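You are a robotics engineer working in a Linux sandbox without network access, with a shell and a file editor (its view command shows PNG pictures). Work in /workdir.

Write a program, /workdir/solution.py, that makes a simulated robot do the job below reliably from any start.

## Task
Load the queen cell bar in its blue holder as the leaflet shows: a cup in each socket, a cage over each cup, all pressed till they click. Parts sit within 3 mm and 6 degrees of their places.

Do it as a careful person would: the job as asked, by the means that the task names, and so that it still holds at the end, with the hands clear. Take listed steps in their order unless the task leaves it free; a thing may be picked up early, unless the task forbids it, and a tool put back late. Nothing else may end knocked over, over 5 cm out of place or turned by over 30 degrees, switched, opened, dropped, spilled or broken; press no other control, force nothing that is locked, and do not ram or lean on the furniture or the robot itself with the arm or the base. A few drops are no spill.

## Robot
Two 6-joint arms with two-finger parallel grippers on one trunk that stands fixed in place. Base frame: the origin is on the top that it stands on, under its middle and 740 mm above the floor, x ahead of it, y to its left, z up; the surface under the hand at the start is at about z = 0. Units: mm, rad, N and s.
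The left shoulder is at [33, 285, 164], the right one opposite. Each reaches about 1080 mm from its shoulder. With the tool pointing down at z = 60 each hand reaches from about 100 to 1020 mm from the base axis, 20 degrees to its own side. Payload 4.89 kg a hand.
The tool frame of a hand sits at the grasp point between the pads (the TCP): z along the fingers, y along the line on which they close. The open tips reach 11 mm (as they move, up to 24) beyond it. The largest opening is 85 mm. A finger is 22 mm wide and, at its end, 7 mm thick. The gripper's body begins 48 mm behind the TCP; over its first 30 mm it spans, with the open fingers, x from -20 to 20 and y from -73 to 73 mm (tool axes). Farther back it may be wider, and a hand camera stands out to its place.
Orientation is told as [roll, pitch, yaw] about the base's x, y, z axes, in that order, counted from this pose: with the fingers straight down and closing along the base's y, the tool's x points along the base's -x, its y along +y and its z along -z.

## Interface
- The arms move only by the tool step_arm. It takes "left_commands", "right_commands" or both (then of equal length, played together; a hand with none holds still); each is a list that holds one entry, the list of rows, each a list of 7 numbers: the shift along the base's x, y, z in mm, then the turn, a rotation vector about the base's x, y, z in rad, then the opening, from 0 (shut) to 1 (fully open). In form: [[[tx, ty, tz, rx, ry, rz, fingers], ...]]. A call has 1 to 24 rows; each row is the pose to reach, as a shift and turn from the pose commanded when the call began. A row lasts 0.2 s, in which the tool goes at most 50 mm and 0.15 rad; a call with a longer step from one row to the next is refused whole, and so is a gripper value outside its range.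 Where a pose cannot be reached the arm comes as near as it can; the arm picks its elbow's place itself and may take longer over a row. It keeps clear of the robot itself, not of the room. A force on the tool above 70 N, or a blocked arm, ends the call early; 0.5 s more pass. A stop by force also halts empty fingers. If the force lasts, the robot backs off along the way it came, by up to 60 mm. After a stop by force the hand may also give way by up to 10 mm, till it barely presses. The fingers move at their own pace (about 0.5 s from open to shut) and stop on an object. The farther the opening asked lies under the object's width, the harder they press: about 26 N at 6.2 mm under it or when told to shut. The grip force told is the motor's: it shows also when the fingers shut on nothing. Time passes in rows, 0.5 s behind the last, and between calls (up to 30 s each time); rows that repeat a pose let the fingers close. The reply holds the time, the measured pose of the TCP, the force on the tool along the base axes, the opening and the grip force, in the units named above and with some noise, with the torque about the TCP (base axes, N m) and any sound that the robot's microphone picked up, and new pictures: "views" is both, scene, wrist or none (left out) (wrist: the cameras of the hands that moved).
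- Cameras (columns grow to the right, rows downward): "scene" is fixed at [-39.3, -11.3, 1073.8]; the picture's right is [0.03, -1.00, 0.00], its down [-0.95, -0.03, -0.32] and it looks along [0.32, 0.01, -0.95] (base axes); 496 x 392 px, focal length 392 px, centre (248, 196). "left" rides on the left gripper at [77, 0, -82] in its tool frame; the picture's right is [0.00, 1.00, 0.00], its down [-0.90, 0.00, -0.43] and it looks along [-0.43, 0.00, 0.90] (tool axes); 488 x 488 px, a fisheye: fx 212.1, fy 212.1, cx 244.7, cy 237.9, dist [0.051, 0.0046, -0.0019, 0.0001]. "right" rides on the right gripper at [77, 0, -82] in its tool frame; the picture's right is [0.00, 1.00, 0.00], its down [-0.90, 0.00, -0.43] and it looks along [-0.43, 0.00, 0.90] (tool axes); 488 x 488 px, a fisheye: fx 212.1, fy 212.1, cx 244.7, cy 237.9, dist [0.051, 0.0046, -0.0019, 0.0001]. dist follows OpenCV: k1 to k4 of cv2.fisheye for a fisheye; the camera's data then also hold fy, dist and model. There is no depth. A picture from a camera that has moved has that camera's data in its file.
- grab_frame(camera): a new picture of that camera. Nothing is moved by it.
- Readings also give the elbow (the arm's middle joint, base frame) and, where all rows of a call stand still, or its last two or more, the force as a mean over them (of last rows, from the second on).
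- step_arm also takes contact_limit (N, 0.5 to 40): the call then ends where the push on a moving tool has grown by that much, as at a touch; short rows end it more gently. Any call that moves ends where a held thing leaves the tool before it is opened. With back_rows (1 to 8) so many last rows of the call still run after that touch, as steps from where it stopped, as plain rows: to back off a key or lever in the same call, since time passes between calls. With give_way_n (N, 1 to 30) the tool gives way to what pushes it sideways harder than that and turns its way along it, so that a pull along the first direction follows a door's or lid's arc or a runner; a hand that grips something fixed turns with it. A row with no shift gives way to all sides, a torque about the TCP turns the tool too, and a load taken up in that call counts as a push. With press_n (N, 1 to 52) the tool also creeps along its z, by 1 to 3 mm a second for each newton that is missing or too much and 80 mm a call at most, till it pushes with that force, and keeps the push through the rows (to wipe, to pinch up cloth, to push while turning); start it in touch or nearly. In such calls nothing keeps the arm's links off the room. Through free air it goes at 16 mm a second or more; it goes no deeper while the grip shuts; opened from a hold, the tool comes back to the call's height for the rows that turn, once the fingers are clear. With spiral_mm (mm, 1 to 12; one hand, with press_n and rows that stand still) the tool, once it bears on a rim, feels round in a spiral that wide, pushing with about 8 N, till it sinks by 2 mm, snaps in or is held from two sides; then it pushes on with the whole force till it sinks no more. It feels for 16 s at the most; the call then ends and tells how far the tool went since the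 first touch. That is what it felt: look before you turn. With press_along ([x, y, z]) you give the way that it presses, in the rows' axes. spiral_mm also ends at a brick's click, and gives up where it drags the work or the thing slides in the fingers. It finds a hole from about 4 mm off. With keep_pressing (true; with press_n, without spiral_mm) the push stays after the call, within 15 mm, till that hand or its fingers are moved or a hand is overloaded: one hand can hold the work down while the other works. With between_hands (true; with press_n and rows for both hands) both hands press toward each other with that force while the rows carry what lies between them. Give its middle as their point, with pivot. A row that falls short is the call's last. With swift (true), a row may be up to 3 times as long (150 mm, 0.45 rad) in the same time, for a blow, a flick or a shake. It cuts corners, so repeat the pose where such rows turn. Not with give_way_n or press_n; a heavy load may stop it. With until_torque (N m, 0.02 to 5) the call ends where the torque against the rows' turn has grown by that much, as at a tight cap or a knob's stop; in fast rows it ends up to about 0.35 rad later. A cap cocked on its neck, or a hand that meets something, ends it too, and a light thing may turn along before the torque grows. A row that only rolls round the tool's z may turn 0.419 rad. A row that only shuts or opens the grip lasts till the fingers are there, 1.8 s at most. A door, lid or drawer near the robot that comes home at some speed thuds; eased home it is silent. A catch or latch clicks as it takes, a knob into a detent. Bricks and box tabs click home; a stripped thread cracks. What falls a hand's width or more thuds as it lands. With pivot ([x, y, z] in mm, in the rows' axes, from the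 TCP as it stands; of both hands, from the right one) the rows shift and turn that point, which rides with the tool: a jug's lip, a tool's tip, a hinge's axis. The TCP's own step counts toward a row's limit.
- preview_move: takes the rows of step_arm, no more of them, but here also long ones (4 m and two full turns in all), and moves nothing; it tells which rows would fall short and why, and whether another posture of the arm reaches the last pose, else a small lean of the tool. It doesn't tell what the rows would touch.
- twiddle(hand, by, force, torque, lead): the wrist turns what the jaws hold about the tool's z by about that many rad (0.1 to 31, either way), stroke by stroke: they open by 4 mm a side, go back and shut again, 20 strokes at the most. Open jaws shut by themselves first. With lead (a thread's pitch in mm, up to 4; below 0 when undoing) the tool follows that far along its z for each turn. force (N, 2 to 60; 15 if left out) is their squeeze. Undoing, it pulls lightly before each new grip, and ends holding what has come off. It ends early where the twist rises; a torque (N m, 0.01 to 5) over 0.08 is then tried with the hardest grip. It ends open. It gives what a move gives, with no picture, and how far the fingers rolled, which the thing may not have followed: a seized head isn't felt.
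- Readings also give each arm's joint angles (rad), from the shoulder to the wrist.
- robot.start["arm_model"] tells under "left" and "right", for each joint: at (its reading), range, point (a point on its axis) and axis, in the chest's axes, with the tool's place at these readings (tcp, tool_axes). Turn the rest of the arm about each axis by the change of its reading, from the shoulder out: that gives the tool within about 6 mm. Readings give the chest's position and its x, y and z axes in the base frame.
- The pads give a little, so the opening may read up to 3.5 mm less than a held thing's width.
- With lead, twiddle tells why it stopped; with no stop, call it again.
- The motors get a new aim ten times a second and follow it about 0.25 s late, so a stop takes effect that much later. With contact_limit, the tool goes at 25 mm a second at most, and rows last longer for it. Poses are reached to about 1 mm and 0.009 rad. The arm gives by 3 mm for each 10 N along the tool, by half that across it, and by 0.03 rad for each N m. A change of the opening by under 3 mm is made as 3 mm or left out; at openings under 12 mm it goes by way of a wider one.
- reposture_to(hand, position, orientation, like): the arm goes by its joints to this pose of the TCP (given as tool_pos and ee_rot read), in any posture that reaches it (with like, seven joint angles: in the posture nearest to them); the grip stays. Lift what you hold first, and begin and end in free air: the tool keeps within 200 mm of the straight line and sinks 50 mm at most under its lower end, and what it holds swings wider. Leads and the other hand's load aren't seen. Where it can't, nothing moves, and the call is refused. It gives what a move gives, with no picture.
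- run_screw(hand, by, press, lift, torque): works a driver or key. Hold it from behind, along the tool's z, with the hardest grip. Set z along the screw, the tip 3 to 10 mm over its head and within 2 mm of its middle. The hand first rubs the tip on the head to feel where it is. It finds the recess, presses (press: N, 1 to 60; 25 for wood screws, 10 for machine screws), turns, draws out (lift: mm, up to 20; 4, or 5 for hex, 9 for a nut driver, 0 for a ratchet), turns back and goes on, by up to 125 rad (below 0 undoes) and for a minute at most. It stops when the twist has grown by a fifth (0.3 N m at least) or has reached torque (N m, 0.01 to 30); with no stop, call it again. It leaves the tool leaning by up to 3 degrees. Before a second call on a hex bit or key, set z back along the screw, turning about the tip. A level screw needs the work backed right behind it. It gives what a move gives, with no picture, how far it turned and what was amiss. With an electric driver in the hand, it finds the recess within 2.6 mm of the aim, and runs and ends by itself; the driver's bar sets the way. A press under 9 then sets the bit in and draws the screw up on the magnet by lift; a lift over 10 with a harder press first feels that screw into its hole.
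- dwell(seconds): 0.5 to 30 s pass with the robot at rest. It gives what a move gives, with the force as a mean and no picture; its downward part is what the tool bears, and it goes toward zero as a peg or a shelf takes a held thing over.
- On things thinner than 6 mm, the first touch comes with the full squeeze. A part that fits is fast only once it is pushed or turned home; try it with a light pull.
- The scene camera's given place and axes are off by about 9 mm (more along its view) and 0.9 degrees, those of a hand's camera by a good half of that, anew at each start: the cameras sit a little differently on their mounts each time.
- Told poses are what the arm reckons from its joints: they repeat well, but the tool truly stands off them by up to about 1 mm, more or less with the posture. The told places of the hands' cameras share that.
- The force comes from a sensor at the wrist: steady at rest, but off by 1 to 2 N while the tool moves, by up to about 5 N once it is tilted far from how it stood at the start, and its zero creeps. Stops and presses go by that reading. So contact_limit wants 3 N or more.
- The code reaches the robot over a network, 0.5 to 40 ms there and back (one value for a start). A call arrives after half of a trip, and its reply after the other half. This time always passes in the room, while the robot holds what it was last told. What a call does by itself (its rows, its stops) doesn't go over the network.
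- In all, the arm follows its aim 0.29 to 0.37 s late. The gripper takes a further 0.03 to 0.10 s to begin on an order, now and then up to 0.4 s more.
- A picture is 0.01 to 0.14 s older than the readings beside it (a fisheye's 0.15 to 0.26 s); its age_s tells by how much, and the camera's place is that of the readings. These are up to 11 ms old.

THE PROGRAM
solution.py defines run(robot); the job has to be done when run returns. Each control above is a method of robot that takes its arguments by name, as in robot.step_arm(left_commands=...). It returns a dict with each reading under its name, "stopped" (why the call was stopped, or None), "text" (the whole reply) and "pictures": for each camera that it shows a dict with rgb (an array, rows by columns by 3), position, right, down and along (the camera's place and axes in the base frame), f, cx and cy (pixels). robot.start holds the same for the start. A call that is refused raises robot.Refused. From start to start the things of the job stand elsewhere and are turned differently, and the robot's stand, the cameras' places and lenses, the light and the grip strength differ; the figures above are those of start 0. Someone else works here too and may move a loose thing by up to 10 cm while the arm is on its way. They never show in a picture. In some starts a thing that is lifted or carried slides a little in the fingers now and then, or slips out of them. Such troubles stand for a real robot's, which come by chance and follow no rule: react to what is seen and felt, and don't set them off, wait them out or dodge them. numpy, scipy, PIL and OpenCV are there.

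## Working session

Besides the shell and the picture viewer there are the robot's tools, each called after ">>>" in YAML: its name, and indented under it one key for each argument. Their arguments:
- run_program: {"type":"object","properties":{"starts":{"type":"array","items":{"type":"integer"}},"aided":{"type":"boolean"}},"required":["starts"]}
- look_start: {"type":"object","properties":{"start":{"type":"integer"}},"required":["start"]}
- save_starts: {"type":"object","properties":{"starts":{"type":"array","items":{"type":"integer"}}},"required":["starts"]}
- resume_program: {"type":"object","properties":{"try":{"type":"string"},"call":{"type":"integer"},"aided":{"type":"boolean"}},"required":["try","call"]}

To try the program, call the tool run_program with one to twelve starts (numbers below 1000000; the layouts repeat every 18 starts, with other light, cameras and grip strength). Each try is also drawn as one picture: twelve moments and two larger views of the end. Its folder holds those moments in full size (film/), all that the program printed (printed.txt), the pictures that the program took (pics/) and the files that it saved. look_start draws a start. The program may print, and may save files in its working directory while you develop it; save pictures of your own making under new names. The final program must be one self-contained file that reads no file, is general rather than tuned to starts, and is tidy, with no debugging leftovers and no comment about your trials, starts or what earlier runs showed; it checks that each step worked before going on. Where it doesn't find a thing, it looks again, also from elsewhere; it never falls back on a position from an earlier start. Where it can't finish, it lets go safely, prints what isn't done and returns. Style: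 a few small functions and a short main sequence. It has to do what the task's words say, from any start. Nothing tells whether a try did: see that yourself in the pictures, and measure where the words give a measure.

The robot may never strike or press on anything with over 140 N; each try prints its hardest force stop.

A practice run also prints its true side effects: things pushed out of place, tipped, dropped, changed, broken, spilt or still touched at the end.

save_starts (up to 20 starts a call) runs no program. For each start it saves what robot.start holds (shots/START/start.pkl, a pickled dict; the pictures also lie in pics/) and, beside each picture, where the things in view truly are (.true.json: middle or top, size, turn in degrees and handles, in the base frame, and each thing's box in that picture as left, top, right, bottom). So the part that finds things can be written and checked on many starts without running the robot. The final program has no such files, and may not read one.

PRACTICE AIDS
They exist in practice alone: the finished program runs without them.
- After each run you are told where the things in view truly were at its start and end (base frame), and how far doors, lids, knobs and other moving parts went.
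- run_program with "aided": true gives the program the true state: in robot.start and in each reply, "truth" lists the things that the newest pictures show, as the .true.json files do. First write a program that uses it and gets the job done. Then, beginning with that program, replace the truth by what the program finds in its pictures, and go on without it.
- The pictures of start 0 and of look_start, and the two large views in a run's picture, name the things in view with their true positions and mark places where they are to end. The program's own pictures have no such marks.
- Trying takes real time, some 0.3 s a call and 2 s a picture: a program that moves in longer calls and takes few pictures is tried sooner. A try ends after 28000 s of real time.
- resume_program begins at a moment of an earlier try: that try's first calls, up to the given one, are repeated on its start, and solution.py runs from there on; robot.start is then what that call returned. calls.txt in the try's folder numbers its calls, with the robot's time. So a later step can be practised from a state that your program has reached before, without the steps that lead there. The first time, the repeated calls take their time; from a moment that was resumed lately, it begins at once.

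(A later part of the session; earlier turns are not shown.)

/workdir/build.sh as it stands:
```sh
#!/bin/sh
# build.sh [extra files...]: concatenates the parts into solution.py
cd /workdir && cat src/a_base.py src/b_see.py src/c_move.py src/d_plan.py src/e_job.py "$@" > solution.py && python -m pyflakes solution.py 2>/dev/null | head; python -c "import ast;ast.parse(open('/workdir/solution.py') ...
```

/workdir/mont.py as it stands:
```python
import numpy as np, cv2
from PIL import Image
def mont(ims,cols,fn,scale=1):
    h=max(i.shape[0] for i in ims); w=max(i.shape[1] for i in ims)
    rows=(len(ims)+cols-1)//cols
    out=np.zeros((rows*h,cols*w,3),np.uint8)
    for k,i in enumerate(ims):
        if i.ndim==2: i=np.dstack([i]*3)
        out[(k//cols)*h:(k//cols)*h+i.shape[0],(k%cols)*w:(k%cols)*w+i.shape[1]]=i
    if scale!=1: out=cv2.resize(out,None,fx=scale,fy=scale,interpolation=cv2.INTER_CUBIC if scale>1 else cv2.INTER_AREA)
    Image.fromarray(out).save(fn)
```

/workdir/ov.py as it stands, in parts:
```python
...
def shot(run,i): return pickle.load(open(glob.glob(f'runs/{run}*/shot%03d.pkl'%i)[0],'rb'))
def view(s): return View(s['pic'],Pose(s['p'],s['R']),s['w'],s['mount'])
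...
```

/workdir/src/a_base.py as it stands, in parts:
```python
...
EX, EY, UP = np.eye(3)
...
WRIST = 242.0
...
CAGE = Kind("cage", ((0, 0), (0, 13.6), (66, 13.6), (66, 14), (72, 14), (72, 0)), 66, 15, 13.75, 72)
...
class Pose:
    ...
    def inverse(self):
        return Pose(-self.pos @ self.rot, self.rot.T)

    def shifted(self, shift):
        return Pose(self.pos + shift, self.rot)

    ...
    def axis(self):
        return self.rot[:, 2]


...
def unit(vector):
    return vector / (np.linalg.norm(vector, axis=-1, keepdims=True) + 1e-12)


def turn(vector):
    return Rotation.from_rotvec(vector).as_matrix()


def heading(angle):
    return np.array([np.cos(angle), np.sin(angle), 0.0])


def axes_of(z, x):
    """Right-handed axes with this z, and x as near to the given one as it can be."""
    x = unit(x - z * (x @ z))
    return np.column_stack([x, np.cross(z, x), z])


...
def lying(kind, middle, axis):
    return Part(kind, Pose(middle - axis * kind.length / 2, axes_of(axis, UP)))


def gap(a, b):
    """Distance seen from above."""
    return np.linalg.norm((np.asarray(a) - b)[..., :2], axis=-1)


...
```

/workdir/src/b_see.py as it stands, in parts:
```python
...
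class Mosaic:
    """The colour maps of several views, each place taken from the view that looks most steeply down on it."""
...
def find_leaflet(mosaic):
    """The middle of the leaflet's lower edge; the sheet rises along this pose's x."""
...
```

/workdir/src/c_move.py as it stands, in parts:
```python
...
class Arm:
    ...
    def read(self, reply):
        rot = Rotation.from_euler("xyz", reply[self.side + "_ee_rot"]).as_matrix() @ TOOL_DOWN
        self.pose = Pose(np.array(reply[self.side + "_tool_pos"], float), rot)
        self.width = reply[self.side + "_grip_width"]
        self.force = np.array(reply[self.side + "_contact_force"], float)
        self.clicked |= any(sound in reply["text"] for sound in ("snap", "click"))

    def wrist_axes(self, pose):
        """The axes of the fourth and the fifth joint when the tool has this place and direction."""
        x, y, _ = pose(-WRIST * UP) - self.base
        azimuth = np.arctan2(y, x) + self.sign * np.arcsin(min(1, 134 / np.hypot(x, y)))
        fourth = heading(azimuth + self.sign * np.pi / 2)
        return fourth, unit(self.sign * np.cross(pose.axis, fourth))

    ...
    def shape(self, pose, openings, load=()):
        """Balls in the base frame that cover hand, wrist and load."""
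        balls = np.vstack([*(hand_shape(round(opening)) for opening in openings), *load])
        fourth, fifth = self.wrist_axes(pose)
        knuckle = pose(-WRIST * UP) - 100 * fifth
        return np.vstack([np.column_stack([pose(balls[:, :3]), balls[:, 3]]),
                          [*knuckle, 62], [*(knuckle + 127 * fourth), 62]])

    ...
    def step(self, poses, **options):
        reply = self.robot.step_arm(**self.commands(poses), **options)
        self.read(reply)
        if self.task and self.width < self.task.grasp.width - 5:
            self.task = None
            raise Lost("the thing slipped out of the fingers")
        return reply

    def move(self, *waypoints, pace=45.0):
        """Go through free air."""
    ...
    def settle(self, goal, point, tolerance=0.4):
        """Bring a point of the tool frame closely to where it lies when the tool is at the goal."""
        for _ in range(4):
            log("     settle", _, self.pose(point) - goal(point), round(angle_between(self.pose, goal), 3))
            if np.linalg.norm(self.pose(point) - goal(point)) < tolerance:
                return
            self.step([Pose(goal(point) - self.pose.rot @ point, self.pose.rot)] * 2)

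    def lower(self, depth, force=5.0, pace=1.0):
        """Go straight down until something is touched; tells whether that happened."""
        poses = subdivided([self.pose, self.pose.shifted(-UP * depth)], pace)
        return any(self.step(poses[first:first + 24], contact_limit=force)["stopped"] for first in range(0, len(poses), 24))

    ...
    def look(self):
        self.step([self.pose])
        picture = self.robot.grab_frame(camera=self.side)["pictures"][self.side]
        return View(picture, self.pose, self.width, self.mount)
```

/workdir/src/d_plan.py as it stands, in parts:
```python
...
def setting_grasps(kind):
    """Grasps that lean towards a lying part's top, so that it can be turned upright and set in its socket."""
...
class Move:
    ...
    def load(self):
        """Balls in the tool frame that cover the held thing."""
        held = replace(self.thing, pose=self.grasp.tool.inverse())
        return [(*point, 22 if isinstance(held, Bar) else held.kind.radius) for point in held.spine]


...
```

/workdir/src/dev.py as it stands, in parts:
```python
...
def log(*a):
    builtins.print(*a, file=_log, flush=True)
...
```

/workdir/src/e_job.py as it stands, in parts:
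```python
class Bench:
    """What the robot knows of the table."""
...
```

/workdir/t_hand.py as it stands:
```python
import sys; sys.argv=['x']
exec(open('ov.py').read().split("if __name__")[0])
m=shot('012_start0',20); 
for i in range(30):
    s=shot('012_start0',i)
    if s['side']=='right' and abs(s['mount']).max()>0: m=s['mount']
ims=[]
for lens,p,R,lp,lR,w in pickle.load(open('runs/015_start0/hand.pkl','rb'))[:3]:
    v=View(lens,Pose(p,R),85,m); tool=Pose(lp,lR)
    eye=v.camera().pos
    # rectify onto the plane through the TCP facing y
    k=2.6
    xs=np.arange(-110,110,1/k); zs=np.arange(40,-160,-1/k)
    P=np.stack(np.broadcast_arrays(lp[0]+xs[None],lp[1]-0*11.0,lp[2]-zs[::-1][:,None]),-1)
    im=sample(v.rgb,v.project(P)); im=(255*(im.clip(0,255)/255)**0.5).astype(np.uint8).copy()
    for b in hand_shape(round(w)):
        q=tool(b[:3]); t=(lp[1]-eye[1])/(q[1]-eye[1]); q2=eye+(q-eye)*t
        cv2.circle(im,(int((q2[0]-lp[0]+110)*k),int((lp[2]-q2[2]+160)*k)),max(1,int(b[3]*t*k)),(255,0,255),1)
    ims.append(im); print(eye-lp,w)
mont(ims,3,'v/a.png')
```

View /workdir/v/a.png

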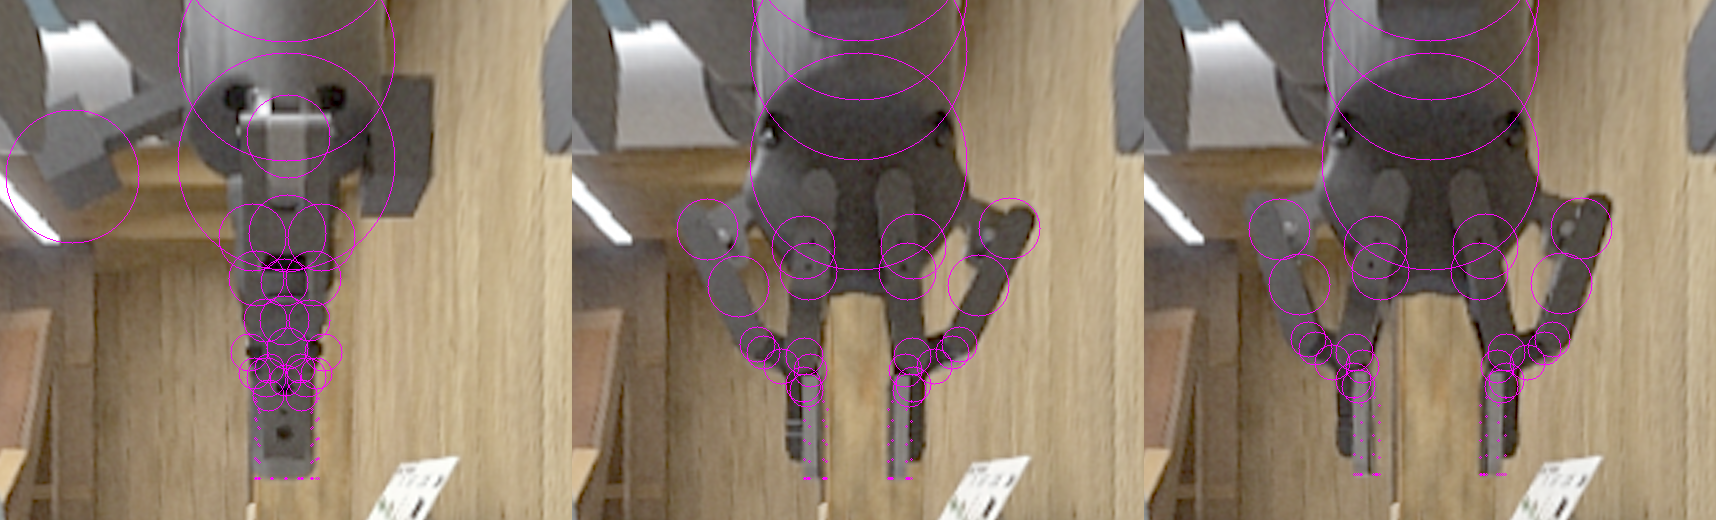

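```bash
cd /workdir
cat > t_base.py <<'E'
import sys; sys.argv=['x']
exec(open('ov.py').read().split("if __name__")[0])
class R: start=pickle.load(open('shots/0/start.pkl','rb'))
arm=Arm(R,'right')
def info(p):
    f,g=arm.wrist_axes(p); w=p(-WRIST*UP); k=w-100*g; k2=k+127*f; c=p([80,0,-98])
    return ' '.join('%s r%3.0f z%3.0f'%(n,gap(q,arm.base),q[2]) for n,q in (('w',w),('k',k),('k2',k2),('cam',c)))
T={20:(180,160,150,160,180),35:(150,120,100,105,120),45:(120,100,90,95,115),55:(120,100,90,95,110)}
for lean,rs in T.items():
  for rel,r in zip((-40,-20,0,20,40),rs):
    d=heading(np.radians(30+rel)); t=-(np.sin(np.radians(lean))*d+np.cos(np.radians(lean))*UP)
    print(lean,rel,r,info(Pose(arm.base+(r+5)*heading(np.radians(30))+UP*20,axes_of(t,UP))))
part = lying(CAGE, np.array([171., -363, 13.75]), unit(np.array([0.85, -0.52, 0])))
for g in setting_grasps(CAGE)[::3]:
    if g.opening>40: p=part.pose*g.tool; print(p.axis,p.rot[:,0],info(p))
E
python t_base.py
```

```text
20 -40 180 w r254 z247 k r181 z282 k2 r122 z282 cam r155 z139
20 -20 160 w r244 z247 k r173 z280 k2 r110 z280 cam r127 z139
20 0 150 w r238 z247 k r168 z276 k2 r101 z276 cam r113 z139
20 20 160 w r244 z247 k r172 z272 k2 r108 z272 cam r127 z139
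20 40 180 w r254 z247 k r178 z265 k2 r118 z265 cam r155 z139
35 -40 150 w r276 z218 k r208 z275 k2 r159 z275 cam r148 z146
35 -20 120 w r260 z218 k r193 z273 k2 r139 z273 cam r116 z146
35 0 100 w r244 z218 k r178 z269 k2 r118 z269 cam r 96 z146
35 20 105 w r245 z218 k r178 z264 k2 r117 z264 cam r101 z146
35 40 120 w r248 z218 k r178 z258 k2 r117 z258 cam r118 z146
45 -40 120 w r279 z191 k r219 z261 k2 r173 z261 cam r135 z146
45 -20 100 w r272 z191 k r211 z259 k2 r164 z259 cam r117 z146
45 0 90 w r266 z191 k r204 z256 k2 r154 z256 cam r108 z146
45 20 95 w r267 z191 k r203 z253 k2 r153 z253 cam r112 z146
45 40 115 w r274 z191 k r207 z248 k2 r157 z248 cam r130 z146
55 -40 120 w r305 z159 k r254 z240 k2 r216 z240 cam r153 z142
55 -20 100 w r299 z159 k r247 z239 k2 r208 z239 cam r138 z142
55 0 90 w r293 z159 k r240 z237 k2 r199 z237 cam r129 z142
55 20 95 w r294 z159 k r239 z235 k2 r198 z235 cam r133 z142
55 40 110 w r296 z159 k r237 z232 k2 r195 z232 cam r143 z142
[-0.55  0.34 -0.77] [ 0.65 -0.4  -0.64] w r260 z215 k r198 z279 k2 r146 z279 cam r232 z 53
[-0.55  0.34 -0.77] [-0.65  0.4   0.64] w r260 z215 k r198 z279 k2 r146 z279 cam r135 z156
[-0.45  0.28 -0.85] [ 0.72 -0.44 -0.53] w r232 z235 k r170 z288 k2 r105 z288 cam r225 z 71
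[-0.45  0.28 -0.85] [-0.72  0.44  0.53] w r232 z235 k r170 z288 k2 r105 z288 cam r123 z155
[-0.63  0.39 -0.67] [ 0.57 -0.35 -0.74] w r286 z190 k r229 z264 k2 r185 z264 cam r237 z 34
[-0.63  0.39 -0.67] [-0.57  0.35  0.74] w r286 z190 k r229 z264 k2 r185 z264 cam r149 z153
[-0.7   0.43 -0.57] [ 0.49 -0.3  -0.82] w r306 z165 k r255 z247 k2 r217 z247 cam r239 z 17
[-0.7   0.43 -0.57] [-0.49  0.3   0.82] w r306 z165 k r255 z247 k2 r217 z247 cam r162 z148
[-0.36  0.22 -0.91] [ 0.77 -0.47 -0.42] w r207 z249 k r150 z291 k2 r 67 z291 cam r217 z 85
[-0.36  0.22 -0.91] [-0.77  0.47  0.42] w r207 z249 k r150 z291 k2 r 67 z291 cam r115 z153
```

```bash
cd /workdir && sed -i "s/^    return ' '.join.*/    B=hand_shape(85); P=p(B[:,:3]); D=gap(P,arm.base)-B[:,3]; return 'tcp %3.0f '%gap(p.pos,arm.base)+' '.join('z<%d:%3.0f'%(h,D[P[:,2]-B[:,3]<h].min()) for h in (40,70,100,130,200))+' w %3.0f'%gap(w,arm.base)/" t_base.py && python t_base.py; grep -m3 "preview" runs/012_start0/log.txt | cut -c1-100;  sed -n '640,650p' runs/012_start0/calls.txt | cut -c1-400
```

```text
20 -40 180 tcp 185 z<40:145 z<70:145 z<100:145 z<130:127 z<200:127 w 254
20 -20 160 tcp 165 z<40:141 z<70:141 z<100:141 z<130: 97 z<200: 97 w 244
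20 0 150 tcp 155 z<40:147 z<70:147 z<100:147 z<130: 83 z<200: 83 w 238
20 20 160 tcp 165 z<40:141 z<70:141 z<100:141 z<130: 97 z<200: 97 w 244
20 40 180 tcp 185 z<40:145 z<70:145 z<100:145 z<130:127 z<200:127 w 254
35 -40 150 tcp 155 z<40:115 z<70:115 z<100:115 z<130:115 z<200:115 w 276
35 -20 120 tcp 125 z<40:102 z<70:102 z<100:102 z<130: 86 z<200: 86 w 260
35 0 100 tcp 105 z<40: 99 z<70: 99 z<100: 99 z<130: 65 z<200: 65 w 244
35 20 105 tcp 110 z<40: 88 z<70: 88 z<100: 88 z<130: 71 z<200: 71 w 245
35 40 120 tcp 125 z<40: 86 z<70: 86 z<100: 86 z<130: 86 z<200: 86 w 248
45 -40 120 tcp 125 z<40: 86 z<70: 86 z<100: 86 z<130: 86 z<200: 86 w 279
45 -20 100 tcp 105 z<40: 83 z<70: 83 z<100: 83 z<130: 83 z<200: 83 w 272
45 0 90 tcp  95 z<40: 90 z<70: 90 z<100: 90 z<130: 76 z<200: 76 w 266
45 20 95 tcp 100 z<40: 79 z<70: 79 z<100: 79 z<130: 79 z<200: 79 w 267
45 40 115 tcp 120 z<40: 81 z<70: 81 z<100: 81 z<130: 81 z<200: 81 w 274
55 -40 120 tcp 125 z<40: 86 z<70: 86 z<100: 86 z<130: 86 z<200: 86 w 305
55 -20 100 tcp 105 z<40: 84 z<70: 84 z<100: 84 z<130: 84 z<200: 84 w 299
55 0 90 tcp  95 z<40: 90 z<70: 90 z<100: 90 z<130: 90 z<200: 90 w 293
55 20 95 tcp 100 z<40: 79 z<70: 79 z<100: 79 z<130: 79 z<200: 79 w 294
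55 40 110 tcp 115 z<40: 77 z<70: 77 z<100: 77 z<130: 77 z<200: 77 w 296
[-0.55  0.34 -0.77] [ 0.65 -0.4  -0.64] tcp 134 z<40: 88 z<70: 88 z<100: 88 z<130: 88 z<200: 88 w 260
[-0.55  0.34 -0.77] [-0.65  0.4   0.64] tcp 134 z<40: 88 z<70: 88 z<100: 88 z<130: 88 z<200: 88 w 260
[-0.45  0.28 -0.85] [ 0.72 -0.44 -0.53] tcp 132 z<40: 85 z<70: 85 z<100: 85 z<130: 85 z<200: 85 w 232
[-0.45  0.28 -0.85] [-0.72  0.44  0.53] tcp 132 z<40: 85 z<70: 85 z<100: 85 z<130: 85 z<200: 85 w 232
[-0.63  0.39 -0.67] [ 0.57 -0.35 -0.74] tcp 137 z<40: 90 z<70: 90 z<100: 90 z<130: 90 z<200: 90 w 286
[-0.63  0.39 -0.67] [-0.57  0.35  0.74] tcp 137 z<40: 90 z<70: 90 z<100: 90 z<130: 90 z<200: 90 w 286
[-0.7   0.43 -0.57] [ 0.49 -0.3  -0.82] tcp 138 z<40: 93 z<70: 93 z<100: 93 z<130: 93 z<200: 93 w 306
[-0.7   0.43 -0.57] [-0.49  0.3   0.82] tcp 138 z<40: 93 z<70: 93 z<100: 93 z<130: 93 z<200: 93 w 306
[-0.36  0.22 -0.91] [ 0.77 -0.47 -0.42] tcp 130 z<40: 83 z<70: 83 z<100: 83 z<130: 83 z<200: 83 w 207
[-0.36  0.22 -0.91] [-0.77  0.47  0.42] tcp 130 z<40: 83 z<70: 83 z<100: 83 z<130: 83 z<200: 83 w 207
  #461 preview right hand would fall short: row 7, 8, 9, 10 (row 7: the arm would meet the robot's b
  #462 preview right hand would fall short: row 7, 8, 9, 10 (row 7: the arm would meet the robot's b
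  #465 preview left hand would fall short: row 12, 13, 14, 15, 16 (row 12: the arm would meet the ot
640 994.0 s step_arm
641 996.3 s step_arm
642 997.4 s step_arm
643 999.0 s step_arm
644 999.9 s step_arm
645 1003.8 s step_arm
646 1003.9 s preview_move
647 1003.9 s preview_move
648 1004.0 s preview_move
649 1004.0 s preview_move
650 1004.1 s preview_move
```

```bash
cd /workdir && grep -A7 "  hold" runs/012_start8/log.txt | grep "hold\|contact_limit': 8\|down" | sed 's/  */ /g; s/\["stopped.*//' | cut -c1-200 | sed -n '4,6p;16,21p'; grep "^move" runs/012_start8/log.txt | sed 's/  */ /g' | sed -n '4p;16,18p' | cut -c1-200; sed -n '98,104p' runs/012_start8/calls.txt
```

```text
 hold [ 0.12 -0.66 -2.2 ] [ 0.35 0.28 -0. ] 0.61 grasp [18.78 0. 30.12] [-0.0, -2.2689, -0.0]
 #111 t184 {'contact_limit': 8} [309.3, -49.9, 69.2] F [-1.6, 0.6, 0.0] w 17.1 
 down [0. 0.] [0.53 0.11 0.98] [-1.6 0.6 0. ]
 hold [-1.67 0.44 -7.81] [ 0.06 6.01 -0. ] 0.52 grasp [18.78 0. 30.12] [-0.0, -2.2689, -0.0]
 #287 t430 {'contact_limit': 8} [308.2, 130.3, 70.0] F [-2.5, 0.7, 0.3] w 17.1 
 down [0. 0.] [-0.41 0.08 1.87] [-2.5 0.7 0.3]
 hold [-0.93 0.03 -4.08] [ 0.38 -2.01 0.01] 0.83 grasp [16.1 0. 59.34] [-0.0, -2.1293, -0.0]
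 #393 t505 {'contact_limit': 8} [306.3, -49.9, 101.1] F [-0.7, -4.1, -1.1] w 27.6 []
 #394 t506 {'contact_limit': 8} [306.6, -49.7, 97.5] F [-0.4, -3.9, 0.3] w 27.6 
move left 10.2 [126.31 174.34 8.5 ] tool [ 0.61 0.2 -0.77] [-0.73 -0.24 -0.64] to [290.17 -49.84 37.99] [-0.77 -0. -0.64] 31.0
move right 11.3 [ 384.93 -206.1 13.75] tool [-0.13 0.51 -0.85] [ 0.21 -0.82 -0.53] to [290.17 -49.84 36.99] [-0.85 -0. -0.53] 41.5
move right 11.3 [ 385.19 -207. 13.75] tool [-0.13 0.51 -0.85] [ 0.21 -0.82 -0.53] to [290.17 -49.84 36.99] [-0.85 -0. -0.53] 41.5
move right 11.3 [116.17 -29.06 13.75] tool [-0.47 0.24 -0.85] [ 0.75 -0.39 -0.53] to [290.08 -4.84 37. ] [-0.85 -0. -0.53] 41.5
98 163.1 s step_arm
99 166.1 s step_arm
100 167.1 s step_arm
101 168.2 s step_arm
102 169.6 s step_arm
103 174.4 s step_arm
104 175.8 s step_arm
```

```bash
cd /workdir && cat > src/x1.py <<'E'

def run(robot):
    bench = Bench(robot)
    arm = min(bench.arms, key=lambda a: a.width if a.width > 10 else 99)
    cup = arm.width < 20
    arm.opening = 9 if cup else 19.5
    g = Pose(np.array([18.78, 0, 30.12]), turn(np.array([0, -2.2689, 0]))) if cup else Pose(np.array([16.1, 0, 59.34]), turn(np.array([0, -2.1293, 0])))
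    goal = Pose(np.array([290.17, -49.84, 38.0 if cup else 37.0]), turn(UP * np.arctan2(*(-arm.pose.axis[1::-1]))))
    foot, above = g.inverse().pos, 13 if cup else 40
    for off in ((2.5, 0), (0, 3), (-3, -2), (-1.5, 0), (4, -3), (0, 0)):
        arm.move(arm.pose.shifted(UP * (goal.pos[2] + above - arm.pose(foot)[2])), pace=8)
        start = goal.shifted(np.array([*off, above])) * g
        arm.move(start); arm.settle(start, foot, 0.8)
        arm.lower(above + 2, 6, 1.5)
        log("OFF", off, "touch", arm.pose(foot) - goal.pos)
        arm.step([arm.pose] * 3, press_n=9, spiral_mm=5, press_along=[0, 0, -1])
        log("   after", arm.pose(foot) - goal.pos, arm.force)
        if arm.clicked: break
    arm.look()
E
./build.sh src/x1.py src/dev.py
```

```text
1279 solution.py
```

>>> resume_program:
  try: "012_start8"
  call: 110
  aided: true

```text
start 8: the program ran to its end; ended at 264 s after 27 calls; force stops 0; side effects: cb cup is still touched; picture: runs/016_start8/film.png
truly, at the start (base frame, mm): cell bar middle [199.0, 84.0, 12.0], turned -96.0 degrees; queen cell cup middle [356.0, 158.0, 9.0], turned -46.0 degrees; roller cage middle [204.0, -192.0, 14.0], turned -160.0 degrees; queen cell cup middle [117.0, 81.0, 9.0], turned 143.0 degrees; roller cage middle [111.0, -26.0, 14.0], turned 153.0 degrees; queen cell cup middle [416.0, 326.0, 9.0], turned -151.0 degrees; roller cage middle [381.0, -348.0, 14.0], turned -140.0 degrees; queen cell cup middle [127.0, 174.0, 9.0], turned -163.0 degrees; roller cage middle [385.0, -208.0, 14.0], turned 15.0 degrees; queen cell cup middle [402.0, 382.0, 9.0], turned -178.0 degrees; roller cage middle [265.0, -164.0, 14.0], turned 116.0 degrees; cell bar leaflet middle [573.0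, -60.0, 133.0], turned -88.0 degrees; cage rack middle [303.0, -262.0, 11.0], turned -74.0 degrees; cup rack middle [290.0, 305.0, 10.0], turned -90.0 degrees
truly, at the end (base frame, mm): cell bar middle [290.0, 41.0, 34.0], turned -90.0 degrees; queen cell cup middle [356.0, 158.0, 9.0], turned -46.0 degrees; roller cage middle [204.0, -192.0, 14.0], turned -160.0 degrees; queen cell cup middle [117.0, 81.0, 9.0], turned 143.0 degrees; roller cage middle [111.0, -26.0, 14.0], turned 153.0 degrees; queen cell cup middle [416.0, 326.0, 9.0], turned -151.0 degrees; roller cage middle [381.0, -348.0, 14.0], turned -140.0 degrees; queen cell cup middle [290.0, -49.0, 56.0], turned 6.0 degrees; roller cage middle [385.0, -208.0, 14.0], turned 15.0 degrees; roller cage middle [265.0, -164.0, 14.0], turned 116.0 degrees; cage rack middle [303.0, -262.0, 11.0], turned -74.0 degrees; cell bar leaflet middle [573.0, -60.0, 133.0], turned -88.0 degrees; cup rack middle [290.0, 305.0, 10.0], turned -90.0 degrees
```

```bash
cd /workdir && grep -v settle runs/016_start8/log.txt | sed 's/  */ /g; s/\["stopped in row [0-9]* (left hand): the force on the tool ch.*//' | cut -c1-380
```

```text
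 #3 t184 {'contact_limit': 6} [311.5, -50.2, 74.8] F [-1.3, 0.3, -1.3] w 17.1 
OFF (2.5, 0) touch [ 2.39 -0.32 6.78]
 #4 t192 {'press_n': 9, 'spiral_mm': 5, 'press_along': [0, 0, -1]} [308.9, -50.0, 68.4] F [-1.5, 0.8, 0.8] w 17.1 ['the left tool went since the first touch: [-2.8, 0.3, -6.4]', 'stopped in row 3 (left hand): it sank and bears again, or is held from two sides; the commanded pose is now the measured one']
 after [-0.92 -0.4 0.84] [-1.5 0.8 0.8]
 #8 t197 {'contact_limit': 6} [308.6, -46.9, 74.7] F [-1.6, 0.4, -1.1] w 17.1 
OFF (0, 3) touch [-0.42 3.14 6.62]
 #9 t201 {'press_n': 9, 'spiral_mm': 5, 'press_along': [0, 0, -1]} [308.0, -49.3, 68.3] F [-0.9, 0.1, -0.6] w 17.1 ['the left tool went since the first touch: [-1.0, -2.4, -6.2]', 'stopped in row 3 (left hand): it sank and bears again, or is held from two sides; the commanded pose is now the measured one']
 after [-1.62 0.43 0.61] [-0.9 0.1 -0.6]
 #12 t205 {'contact_limit': 6} [306.3, -52.1, 74.5] F [-0.4, 0.3, -0.8] w 17.1 
OFF (-3, -2) touch [-2.81 -2.3 6.48]
 #13 t210 {'press_n': 9, 'spiral_mm': 5, 'press_along': [0, 0, -1]} [307.2, -49.9, 68.4] F [-0.3, -0.1, 1.0] w 17.1 ['the left tool went since the first touch: [1.0, 1.9, -5.7]', 'stopped in row 3 (left hand): it sank and bears again, or is held from two sides; the commanded pose is now the measured one']
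 after [-2.12 0.21 0.51] [-0.3 -0.1 1. ]
 #16 t215 {'contact_limit': 6} [308.0, -50.2, 68.6] F [-0.9, 0.6, 0.6] w 17.1 
OFF (-1.5, 0) touch [-1.05 -0.15 0.54]
 #17 t232 {'press_n': 9, 'spiral_mm': 5, 'press_along': [0, 0, -1]} [309.1, -48.2, 66.2] F [-8.2, -2.2, 7.5] w 16.8 ['the left tool went since the first touch: [1.2, 2.0, -2.2]']
 after [-0.59 -0.57 -1.36] [-8.2 -2.2 7.5]
 #20 t236 {'contact_limit': 6} [313.5, -53.7, 72.6] F [-1.0, 0.5, -0.8] w 16.8 
OFF (4, -3) touch [ 4.6 -3.59 4.45]
 #21 t247 {'press_n': 9, 'spiral_mm': 5, 'press_along': [0, 0, -1]} [309.2, -51.1, 65.7] F [-2.4, 1.4, 0.3] w 16.8 ['the left tool went since the first touch: [-4.3, 2.4, -6.7]', 'stopped in row 3 (left hand): it sank and bears again, or is held from two sides; the commanded pose is now the measured one']
 after [-0.59 -0.86 -1.88] [-2.4 1.4 0.3]
 #24 t252 {'contact_limit': 6} [308.8, -50.3, 66.2] F [-1.1, 0.2, -0.5] w 16.8 []
OFF (0, 0) touch [-0.19 -0.43 -1.9 ]
 #25 t263 {'press_n': 9, 'spiral_mm': 5, 'press_along': [0, 0, -1]} [307.8, -49.9, 65.5] F [-1.3, -0.8, -0.1] w 16.8 ['the left tool went since the first touch: [-0.9, 0.5, -0.3]', 'stopped in row 3 (left hand): it sank and bears again, or is held from two sides; the commanded pose is now the measured one']
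 after [-1.72 0.58 -2.25] [-1.3 -0.8 -0.1]
 shot 0 left [307.8 -49.9 65.5]
```

```bash
cd /workdir && for r in runs/012_*; do echo $r $(grep "  true" $r/log.txt | sed 's/  true//; s/  */ /g' | awk '{gsub(/[\[\]]/,""); if ($1*$1+$2*$2>2.5 || $3*$3>6.5 || $4>2) printf "(%s %s %s t%s) ", $1,$2,$3,$4}') "n=$(grep -c '  true' $r/log.txt) slips=$(grep -c 'left the tool' $r/log.txt)"; done; grep -B3 -A22 "true \[ *5.5" runs/012_start15/log.txt | grep -v "settle\|shot" | sed 's/  */ /g; s/\["stopped in row [0-9]* (.* hand): the force on the tool ch.*//; s/ grasp \[.*//' | cut -c1-160; grep -h "left the tool" runs/01[12]_*/log.txt | sed 's/  */ /g' | cut -c1-130
```

```text
runs/012_start0 n=10 slips=0
runs/012_start12 n=12 slips=2
runs/012_start15 (2.6 0.37 0.66 t0) (-1.51 -0.53 1.24 t0) (-1.28 -0.23 3.02 t0) (5.51 -0.44 6.47 t2) n=16 slips=1
runs/012_start17 n=13 slips=1
runs/012_start8 (1.55 0.52 -0.55 t1) n=12 slips=0
runs/012_start9 n=11 slips=0
 #1141 t1692 {} [306.0, 80.4, 139.7] F [-1.4, 1.4, -2.3] w 26.4 ['hardest press of base, trunk or arm so far: 99 N', 'stops so far: 38']
 #1142 t1693 {} [305.8, 80.5, 139.5] F [-1.3, 1.6, -2.3] w 26.4 ['hardest press of base, trunk or arm so far: 99 N', 'stops so far: 38']
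 true [ 5.51 -0.44 6.47] 2
 hold [1.22 0.59 3.76] [ 0.39 4.78 -0.02] 0.93
 #1144 t1694 {} [304.8, 80.8, 140.6] F [-1.4, 0.9, -2.9] w 26.4 ['hardest press of base, trunk or arm so far: 99 N', 'stops so far: 38']
 #1145 t1695 {} [305.7, 80.4, 139.7] F [-1.2, 1.8, -2.6] w 26.4 ['hardest press of base, trunk or arm so far: 99 N', 'stops so far: 38']
 #1146 t1696 {} [304.7, 80.6, 139.4] F [-1.5, 1.4, -2.6] w 26.4 ['hardest press of base, trunk or arm so far: 99 N', 'stops so far: 38']
 #1147 t1697 {} [305.8, 80.4, 140.4] F [-1.9, 2.1, -2.9] w 26.4 ['hardest press of base, trunk or arm so far: 99 N', 'stops so far: 38']
 #1148 t1700 {'contact_limit': 8} [306.2, 80.6, 127.8] F [-0.9, 1.6, -1.2] w 26.4 ['hardest press of base, trunk or arm so far: 99 N', 'stops so far: 38', "stop
 down [0. 0.] [ 0.98 -0.03 27.78] [-0.9 1.6 -1.2]
 #1149 t1701 {} [305.3, 80.8, 130.7] F [-1.3, 1.6, -2.9] w 26.4 ['hardest press of base, trunk or arm so far: 99 N', 'stops so far: 38']
 #1150 t1702 {} [307.4, 79.9, 130.7] F [-1.3, 1.8, -2.8] w 26.4 ['hardest press of base, trunk or arm so far: 99 N', 'stops so far: 38']
 #1151 t1703 {} [306.2, 80.4, 130.6] F [-1.7, 1.3, -2.8] w 26.4 ['hardest press of base, trunk or arm so far: 99 N', 'stops so far: 38']
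 #1152 t1704 {} [306.6, 81.1, 130.7] F [-1.8, 1.3, -2.7] w 26.4 ['hardest press of base, trunk or arm so far: 99 N', 'stops so far: 38']
 #1153 t1705 {} [306.1, 80.4, 131.7] F [-1.6, 1.3, -2.9] w 26.4 ['hardest press of base, trunk or arm so far: 99 N', 'stops so far: 38']
 #1154 t1707 {'contact_limit': 8} [306.5, 80.4, 127.4] F [-1.5, 1.6, -1.7] w 26.4 ['hardest press of base, trunk or arm so far: 99 N', 'stops so far: 38', "stop
 down [1.4 0. ] [ 0.96 -0.24 27.46] [-1.5 1.6 -1.7]
 #632 t1038 {} [339.7, 81.1, 148.1] F [-0.5, -0.5, -0.5] w 0.0 ['stopped in row 11 (right hand): the held thing left the tool; the
SETBACK the right arm did not get there: stopped in row 11 (right hand): the held thing left the tool; the commanded pose is now t
 #763 t1140 {} [207.2, 73.3, 105.4] F [-0.7, -0.5, 0.8] w 8.8 ['hardest press of base, trunk or arm so far: 99 N', 'stops so far: 
 #439 t680 {} [455.7, 17.2, 159.4] F [-0.6, 0.1, -0.5] w 19.1 ['stopped in row 6 (left hand): the held thing left the tool; the co
```

```bash
cd /workdir && for r in runs/01[12]_*; do echo $r $(grep -o "hardest press[^']*'" $r/log.txt | uniq | tr '\n' ' '); done; n=$(grep -n -m1 "hardest press" runs/012_start15/log.txt | cut -d: -f1); sed -n "$((n-16)),$((n+3))p" runs/012_start15/log.txt | grep -v settle| sed 's/  */ /g' | cut -c1-330; grep -o "#[0-9]* .*hardest press[^']*'" runs/012_start15/log.txt | awk '{k=$(NF-1); if(k!=p) print; p=k}' | cut -c1-200
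```

```text
runs/011_start4
runs/011_start8
runs/012_start0
runs/012_start12
runs/012_start15 hardest press of base, trunk or arm so far: 70 N' hardest press of base, trunk or arm so far: 80 N' hardest press of base, trunk or arm so far: 81 N' hardest press of base, trunk or arm so far: 99 N'
runs/012_start17
runs/012_start8
runs/012_start9
 #285 t472 {'contact_limit': 5} [108.6, 108.2, 30.5] F [0.7, -1.1, 0.7] w 30.8 []
 at grasp [-0.55 -0.3 0.03] [ 0.6 -0.6 0. ]
 gripped 17.2 [ 0.4 -1. 0.1]
 shot 38 left [270.9 42.8 77.2]
 true [-0.47 -0.11 -0.46] 0
 hold [-1.15 0.17 0.26] [ 0.01 -1.23 0. ] 0.88 grasp [19.78 0. 26.29] [2.6496, 0.0, -1.688]
 #299 t494 {'contact_limit': 8} [269.3, 43.1, 78.3] F [0.1, -0.6, 0.4] w 17.2 ['the left forearm leant on something, up to 70 N', 'hardest press of base, trunk or arm so far: 70 N', 'stops so far: 1', 'stopped in row 11 (left hand): the arm was blocked (forearm on something outside); the commanded pose is now the measured one']
 down [0. 0.] [ 2.08 -0.14 14.13] [ 0.1 -0.6 0.4]
 #300 t494 {} [269.3, 43.2, 81.5] F [-0.4, 0.0, 0.2] w 17.2 ['hardest press of base, trunk or arm so far: 70 N', 'stops so far: 1']
#299 t494 {'contact_limit': 8} [269.3, 43.1, 78.3] F [0.1, -0.6, 0.4] w 17.2 ['the left forearm leant on something, up to 70 N', 'hardest press of base, trunk or arm so far: 70 N'
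#305 t502 {'contact_limit': 8} [270.2, 42.9, 78.9] F [-0.3, -0.9, 0.7] w 17.2 ['the left forearm leant on something, up to 81 N', 'hardest press of base, trunk or arm so far: 80 N'
#333 t542 {'contact_limit': 8} [270.4, 42.8, 79.0] F [-0.3, 0.1, 0.6] w 17.2 ['the left forearm leant on something, up to 81 N', 'hardest press of base, trunk or arm so far: 81 N'
#430 t667 {'contact_limit': 8} [273.9, 41.3, 79.6] F [-0.2, 0.4, 0.5] w 17.2 ['the left forearm leant on something, up to 100 N', 'hardest press of base, trunk or arm so far: 99 N'
```

```bash
cd /workdir && n=$(grep -n -m1 "hardest press" runs/012_start15/log.txt | cut -d: -f1); head -$n runs/012_start15/log.txt | grep "^move\|^surveyed" | sed 's/  */ /g' | sed -n '1p;$p' | cut -c1-300; cat > src/x1.py <<'E'

def run(robot):
    bench = Bench(robot)
    s = robot.start
    log(s["text"])
    pickle.dump((robot.grab_frame(camera="scene")["pictures"]["scene"], {k: v for k, v in s.items() if k != "pictures"}), open("scene.pkl", "wb"))
    arm = bench.arms[1]; f, g = arm.wrist_axes(arm.pose); w = arm.pose(-WRIST * UP)
    log(w, w - 100 * g, w - 100 * g + 127 * f)
E
./build.sh src/x1.py src/dev.py
```

```text
surveyed 10 bar [188. 26. 0.] leaflet [458. 16. 0.] [(array([290., 256.]), 20), (array([ 356., -314.]), 10), (array([290., 573.]), 45)]
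move left 8.8 [117.68 111.62 8.5 ] tool [ 0.38 0.19 -0.91] [0.81 0.4 0.42] to [289.99 35.51 38.01] [ 0.85 -0.31 -0.42] 31.0
1268 solution.py
```

>>> resume_program:
  try: "012_start15"
  call: 299

```text
start 15: the program ran to its end; ended at 494 s after 1 calls; force stops 0; side effects: cb cup is still touched; picture: runs/017_start15/film.png
truly, at the start (base frame, mm): cell bar middle [188.0, 25.0, 12.0], turned -93.0 degrees; queen cell cup middle [374.0, 239.0, 9.0], turned 79.0 degrees; roller cage middle [176.0, -287.0, 14.0], turned -47.0 degrees; queen cell cup middle [117.0, 111.0, 9.0], turned -154.0 degrees; roller cage middle [402.0, -44.0, 14.0], turned -129.0 degrees; queen cell cup middle [296.0, 64.0, 21.0], turned 122.0 degrees; roller cage middle [328.0, 2.0, 26.0], turned 66.0 degrees; queen cell cup middle [262.0, -33.0, 21.0], turned 6.0 degrees; roller cage middle [171.0, -184.0, 14.0], turned -162.0 degrees; queen cell cup middle [149.0, 220.0, 9.0], turned 36.0 degrees; roller cage middle [415.0, -400.0, 19.0], turned 0.0 degrees; cell bar leaflet middle [555.0, 10.0, 133.0], turned -93.0 degrees; cage rack middle [356.0, -313.0, 11.0], turned -71.0 degrees; cup rack middle [290.0, 255.0, 10.0], turned -90.0 degrees
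truly, at the end (base frame, mm): cell bar middle [289.0, -9.0, 34.0], turned -90.0 degrees; queen cell cup middle [289.0, -9.0, 55.0], turned 21.0 degrees; roller cage middle [176.0, -287.0, 14.0], turned -47.0 degrees; queen cell cup middle [288.0, 36.0, 68.0], turned 159.0 degrees; roller cage middle [402.0, -44.0, 14.0], turned -129.0 degrees; queen cell cup middle [289.0, -54.0, 55.0], turned 19.0 degrees; roller cage middle [401.0, -143.0, 14.0], turned -60.0 degrees; queen cell cup middle [289.0, -99.0, 55.0], turned -11.0 degrees; roller cage middle [171.0, -184.0, 14.0], turned -162.0 degrees; queen cell cup middle [148.0, 221.0, 9.0], turned 126.0 degrees; roller cage middle [415.0, -400.0, 19.0], turned 0.0 degrees; cup rack middle [290.0, 255.0, 10.0], turned -90.0 degrees; cell bar leaflet middle [555.0, 10.0, 133.0], turned -93.0 degrees; cage rack middle [356.0, -313.0, 11.0], turned -71.0 degrees
```

```bash
cd /workdir && grep -v "^right" runs/017_start15/log.txt | cut -c1-200; ls runs/017_start15/film | tail -3; python - <<'E'
import pickle,cv2,numpy as np,glob
from mont import mont
from PIL import Image
p,s=pickle.load(open('runs/017_start15/scene.pkl','rb'))
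f=sorted(glob.glob('runs/017_start15/film/*.png'))[-1]
mont([cv2.resize(p['rgb'],None,fx=1.5,fy=1.5),np.array(Image.open(f).convert('RGB'))],2,'v/a.png')
E
```

```text
time: 493.5
left_tool_pos: [269.3, 43.1, 78.4]
left_ee_rot: [0.009, -1.141, -0.358]
left_contact_force: [0.1, -0.6, 0.4]
left_moment: [0.12, 0.08, 0.06]
left_grip_width: 17.2
left_grip_force: 33.0
left_joint angles: [1.101, 0.73, 0.0, 2.581, 4.323, 2.241, 0.368]
left_elbow: [182.0, 164.1, 480.9]
left joints allow a turn about the tool's z of: [3.316, -2.618]
the left forearm leant on something, up to 70 N
chest position: [0.2, -0.1, 164.0]
chest axes: [[1.0, 0.0, 0.0], [0.0, 1.0, 0.0], [0.0, 0.0, 1.0]]
hardest press of base, trunk or arm so far: 70 N
stops so far: 1
stopped in row 11 (left hand): the arm was blocked (forearm on something outside); the commanded pose is now the measured one
[ 62.5  118.14 179.23] [ 38.47 165.66  94.59] [151.8  222.97  94.59]
09_347s.png
10_429s.png
11_494s.png
```

View /workdir/v/a.png

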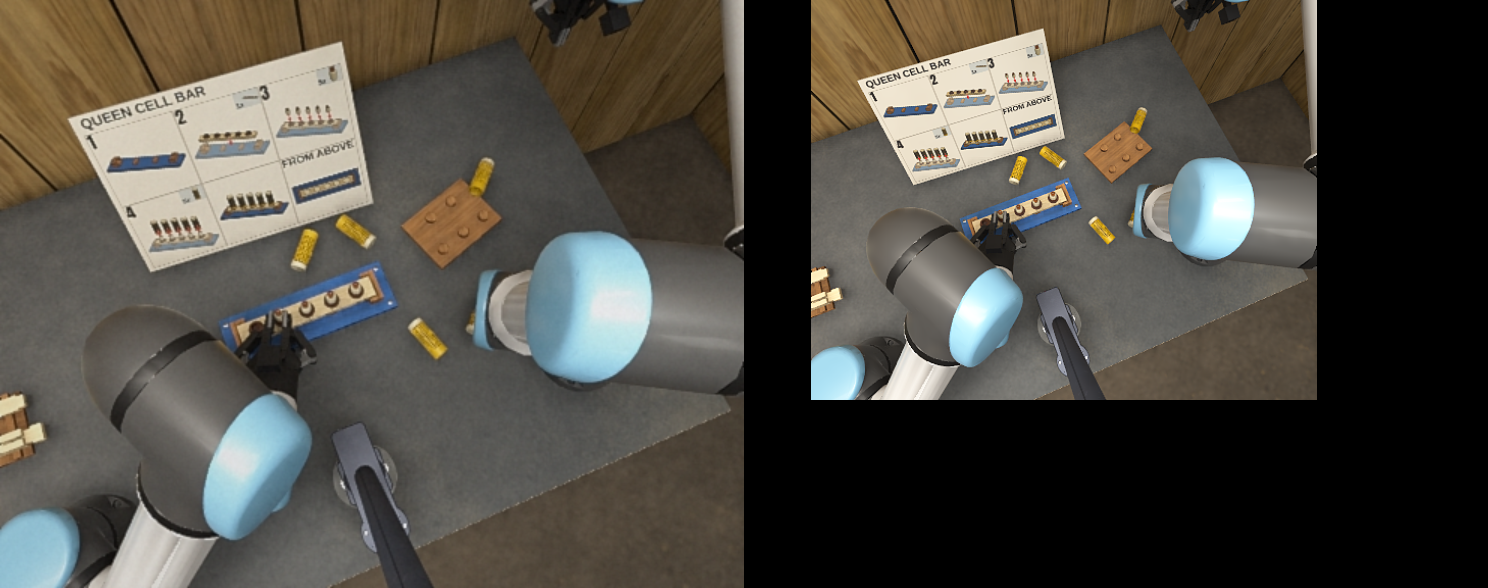

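```bash
cd /workdir
cat > t_leaf.py <<'E'
import sys; sys.argv=['x']
exec(open('ov.py').read().split("if __name__")[0])
L=open('runs/012_start0/log.txt').read().split('\n')
ims=[]
for i,l in enumerate(L):
    if l.startswith('surveyed') and len(ims)<3:
        ids=[int(k.split()[1]) for k in L[:i] if k.startswith('  shot')]
        ids=ids[-8:] if len(ims) else ids[:8]
        S=[shot('012_start0',k) for k in ids]
        m=Mosaic([view(s) for s in S]); p=find_leaflet(m); print(ids,p and p.pos,[t['centre'] for s in S for t in s['truth'] if 'leaflet' in t['name']][:1])
        ims.append((np.dstack([m.paper,m.value/400*m.shown,m.wood])*255).astype(np.uint8)[::-1,::-1])
mont(ims,1,'v/a.png')
E
python t_leaf.py
```

```text
[0, 1, 2, 3, 4, 5, 6, 7] [480. 102.   0.] [[579.0, 96.0, 133.0]]
[41, 42, 43, 44, 45, 46, 47, 48] [484.  34.   0.] [[580.0, 31.0, 133.0]]
[63, 64, 65, 66, 67, 68, 69, 70] [482.  36.   0.] [[580.0, 31.0, 133.0]]
```

View /workdir/v/a.png

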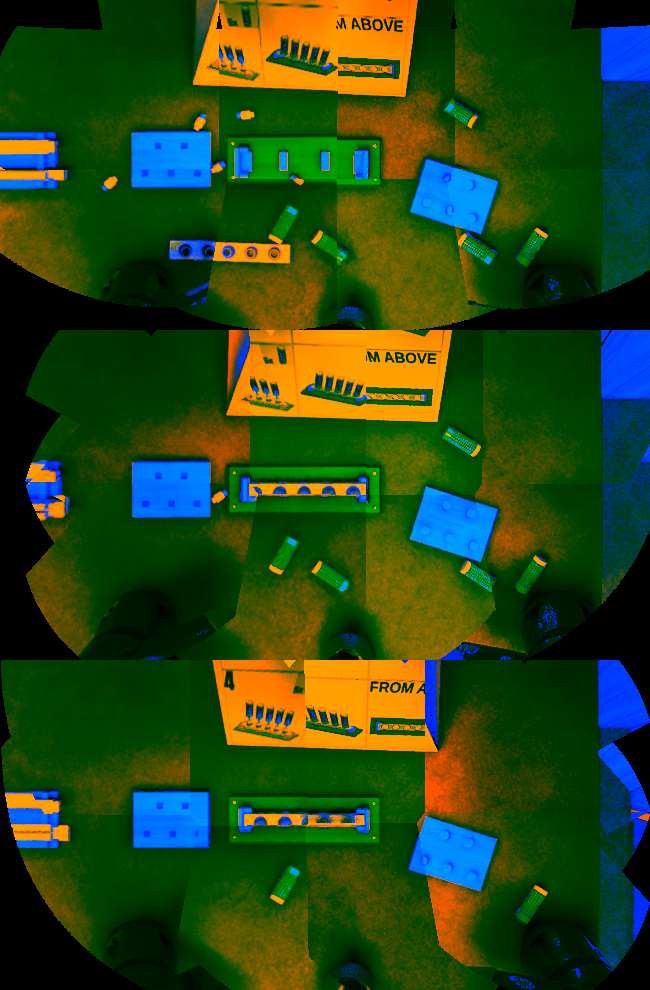

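```bash
cd /workdir && cat > moved.py <<'E'
import sys,glob,pickle,numpy as np
for run in sys.argv[1:]:
    known={}; prev=None
    for f in sorted(glob.glob(run+'/shot*.pkl')):
        s=pickle.load(open(f,'rb'))
        for t in s['truth'] or []:
            if t['name'] in('roller cage','queen cell cup'): continue
            c=np.array(t['centre']); k=t['name']
            if k in known and np.linalg.norm(known[k][0]-c)>3 and not(k=='cell bar' and c[2]>20) and 'rest' not in k and 'frame' not in k:
                print(run,k,known[k][0],known[k][2],'->',c,t['yaw'],'between',known[k][1],'and',f[-7:-4],s['side'],s['p'].round(),'prev',prev)
            known[k]=(c,f[-7:-4],t['yaw'])
        prev=(s['side'],s['p'].round())
E
python moved.py runs/00[5-9]* runs/01[012]*; ls runs/012_start0 | grep -v shot; tail -3 runs/012_start0/printed.txt
```

```text
calls.txt
film
film.png
log.txt
pics
printed.txt
solution.py
Trying again: nothing can be got at
Trying again: nothing can be got at
Not done: cage 5Traceback (most recent call last):
  File "/workdir/moved.py", line 6, in <module>
    for t in s['truth'] or []:
             ~^^^^^^^^^
TypeError: list indices must be integers or slices, not str
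```

```bash
cd /workdir && python moved.py runs/01[012]* 2>&1 | tail -12; grep -n "shot \(8\|9\|1[0-9]\) \|^move" runs/012_start0/log.txt | head -16 | sed 's/  */ /g' | cut -c1-120
```

```text
runs/011_start8 cell bar [199.  84.  12.] -96.0 -> [173. 135.  12.] -95.0 between 017 and 018 left [229.  20. 106.] prev ('right', array([269.,  92., 105.]))
runs/012_start0 cell bar leaflet [579.  96. 133.] -93.0 -> [580.  31. 133.] -92.0 between 029 and 030 left [474. 259.  61.] prev ('left', array([475., 338.,  61.]))
runs/012_start15 cell bar leaflet [555.  10. 133.] -93.0 -> [559.   9. 133.] -93.0 between 074 and 075 right [ 461. -102.  107.] prev ('right', array([305., -54., 140.]))
runs/012_start15 cell bar leaflet [561.   7. 133.] -92.0 -> [567.   8. 133.] -93.0 between 077 and 078 right [472. -26. 107.] prev ('right', array([298.,   4., 127.]))
runs/012_start9 cell bar leaflet [562. -27. 133.] -90.0 -> [565. -30. 133.] -90.0 between 077 and 078 right [ 474. -165.  107.] prev ('right', array([474., -85., 109.]))
9: shot 8 left [348.3 90.7 104.3]
10: shot 9 left [336.4 18.7 103.4]
11: shot 10 left [327.9 90.9 181. ]
12: shot 11 left [335.8 163.5 103.8]
14: shot 12 right [348.7 90.9 103.8]
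15: shot 13 right [336.3 163.1 103.2]
16: shot 14 right [328.7 91.4 181.4]
17: shot 15 right [335.4 18.3 103.9]
30:move right 11.2 [299.49 105.47 20.67] tool [ 0. 0. -1.] [-0.74 -0.67 -0. ] to [234.29 -43.25 9.5 ] [ 0. 0. -1.] 31.0
31: shot 16 right [318.5 173.9 73.3]
32: shot 17 right [370.8 113.1 73.6]
34:move right 12.0 [299.48 105.11 21.66] tool [-0.04 -0.03 -1. ] [-0.74 -0.67 0.05] to [234.29 -43.25 9.5 ] [ 0. 0. -1.]
46:move left 9.1 [156. 238. 12.] tool [ 0.01 0.26 -0.97] [-0.05 -0.96 -0.26] to [339.71 90.12 22. ] [-0. -0.26 -0.97] 54
47: shot 18 left [215. 277.9 105.3]
48: shot 19 left [214.5 198.4 104.7]
51:move left 8.8 [156.54 237.42 12. ] tool [ 0.01 0.26 -0.97] [-0.04 -0.96 -0.26] to [339.71 90.12 22. ] [-0. -0.26 -0.9
```

```bash
cd /workdir && cat > t_leaf.py <<'E'
import sys; sys.argv=['x']
exec(open('ov.py').read().split("if __name__")[0])
class R: start=pickle.load(open('shots/0/start.pkl','rb'))
for run,ids in (('012_start0',(29,30)),('012_start15',(75,78)),('012_start9',(77,78))):
  for i in ids:
    s=shot(run,i); t=[t for t in s['truth'] if 'leaflet' in t['name']]
    arm=Arm(R,s['side']); p=Pose(s['p'],s['R'])
    if not t: continue
    t=t[0]; B=arm.shape(p,(85,)); c=np.array(t['centre'])
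    n=turn(UP*np.radians(t['yaw']+90))@np.array([-np.sin(np.radians(55)),0,np.cos(np.radians(55))])
    d=(B[:,:3]-c)@n-B[:,3]; k=d.argmin()
    print(run,i,p.pos,p.axis,'min',d[k].round(1),B[k],'box',((p([-53,0,-84])-c)@n).round(1),((p([-53,0,-121])-c)@n).round(1))
print(t)
mont([shot('012_start0',i)['pic']['rgb'] for i in (29,30)]+[shot('012_start9',78)['pic']['rgb']],3,'v/a.png')
E
python t_leaf.py
```

```text
012_start0 29 [474.6 337.7  61. ] [-0.43  0.01 -0.9 ] min 28.7 [516.78 337.2  149.46  42.  ] box 16.1 22.2
012_start0 30 [473.7 258.7  61.2] [-0.43  0.   -0.9 ] min 26.5 [515.89 258.52 149.66  42.  ] box 14.0 20.1
012_start15 75 [ 461.4 -101.9  106.8] [-0.43  0.   -0.9 ] min 34.3 [ 503.58 -102.1   195.26   42.  ] box 21.7 27.9
012_start15 78 [471.5 -26.  106.6] [-0.4   0.15 -0.9 ] min 36.4 [512.75  11.49 131.1    7.  ] box 26.6 33.4
012_start9 77 [474.  -84.8 108.7] [-0.42 -0.   -0.91] min 33.5 [515.12 -84.65 197.66  42.  ] box 20.8 27.4
012_start9 78 [ 473.6 -165.   107. ] [-0.44 -0.   -0.9 ] min 33.3 [ 516.58 -164.82  195.07   42.  ] box 20.7 26.5
{'name': 'cell bar leaflet', 'centre': [565.0, -30.0, 133.0], 'size': [420.0, 193.0, 265.0], 'yaw': -90.0, 'tilt': 0, 'foot_top_z': [0.0, 265.0]}
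```

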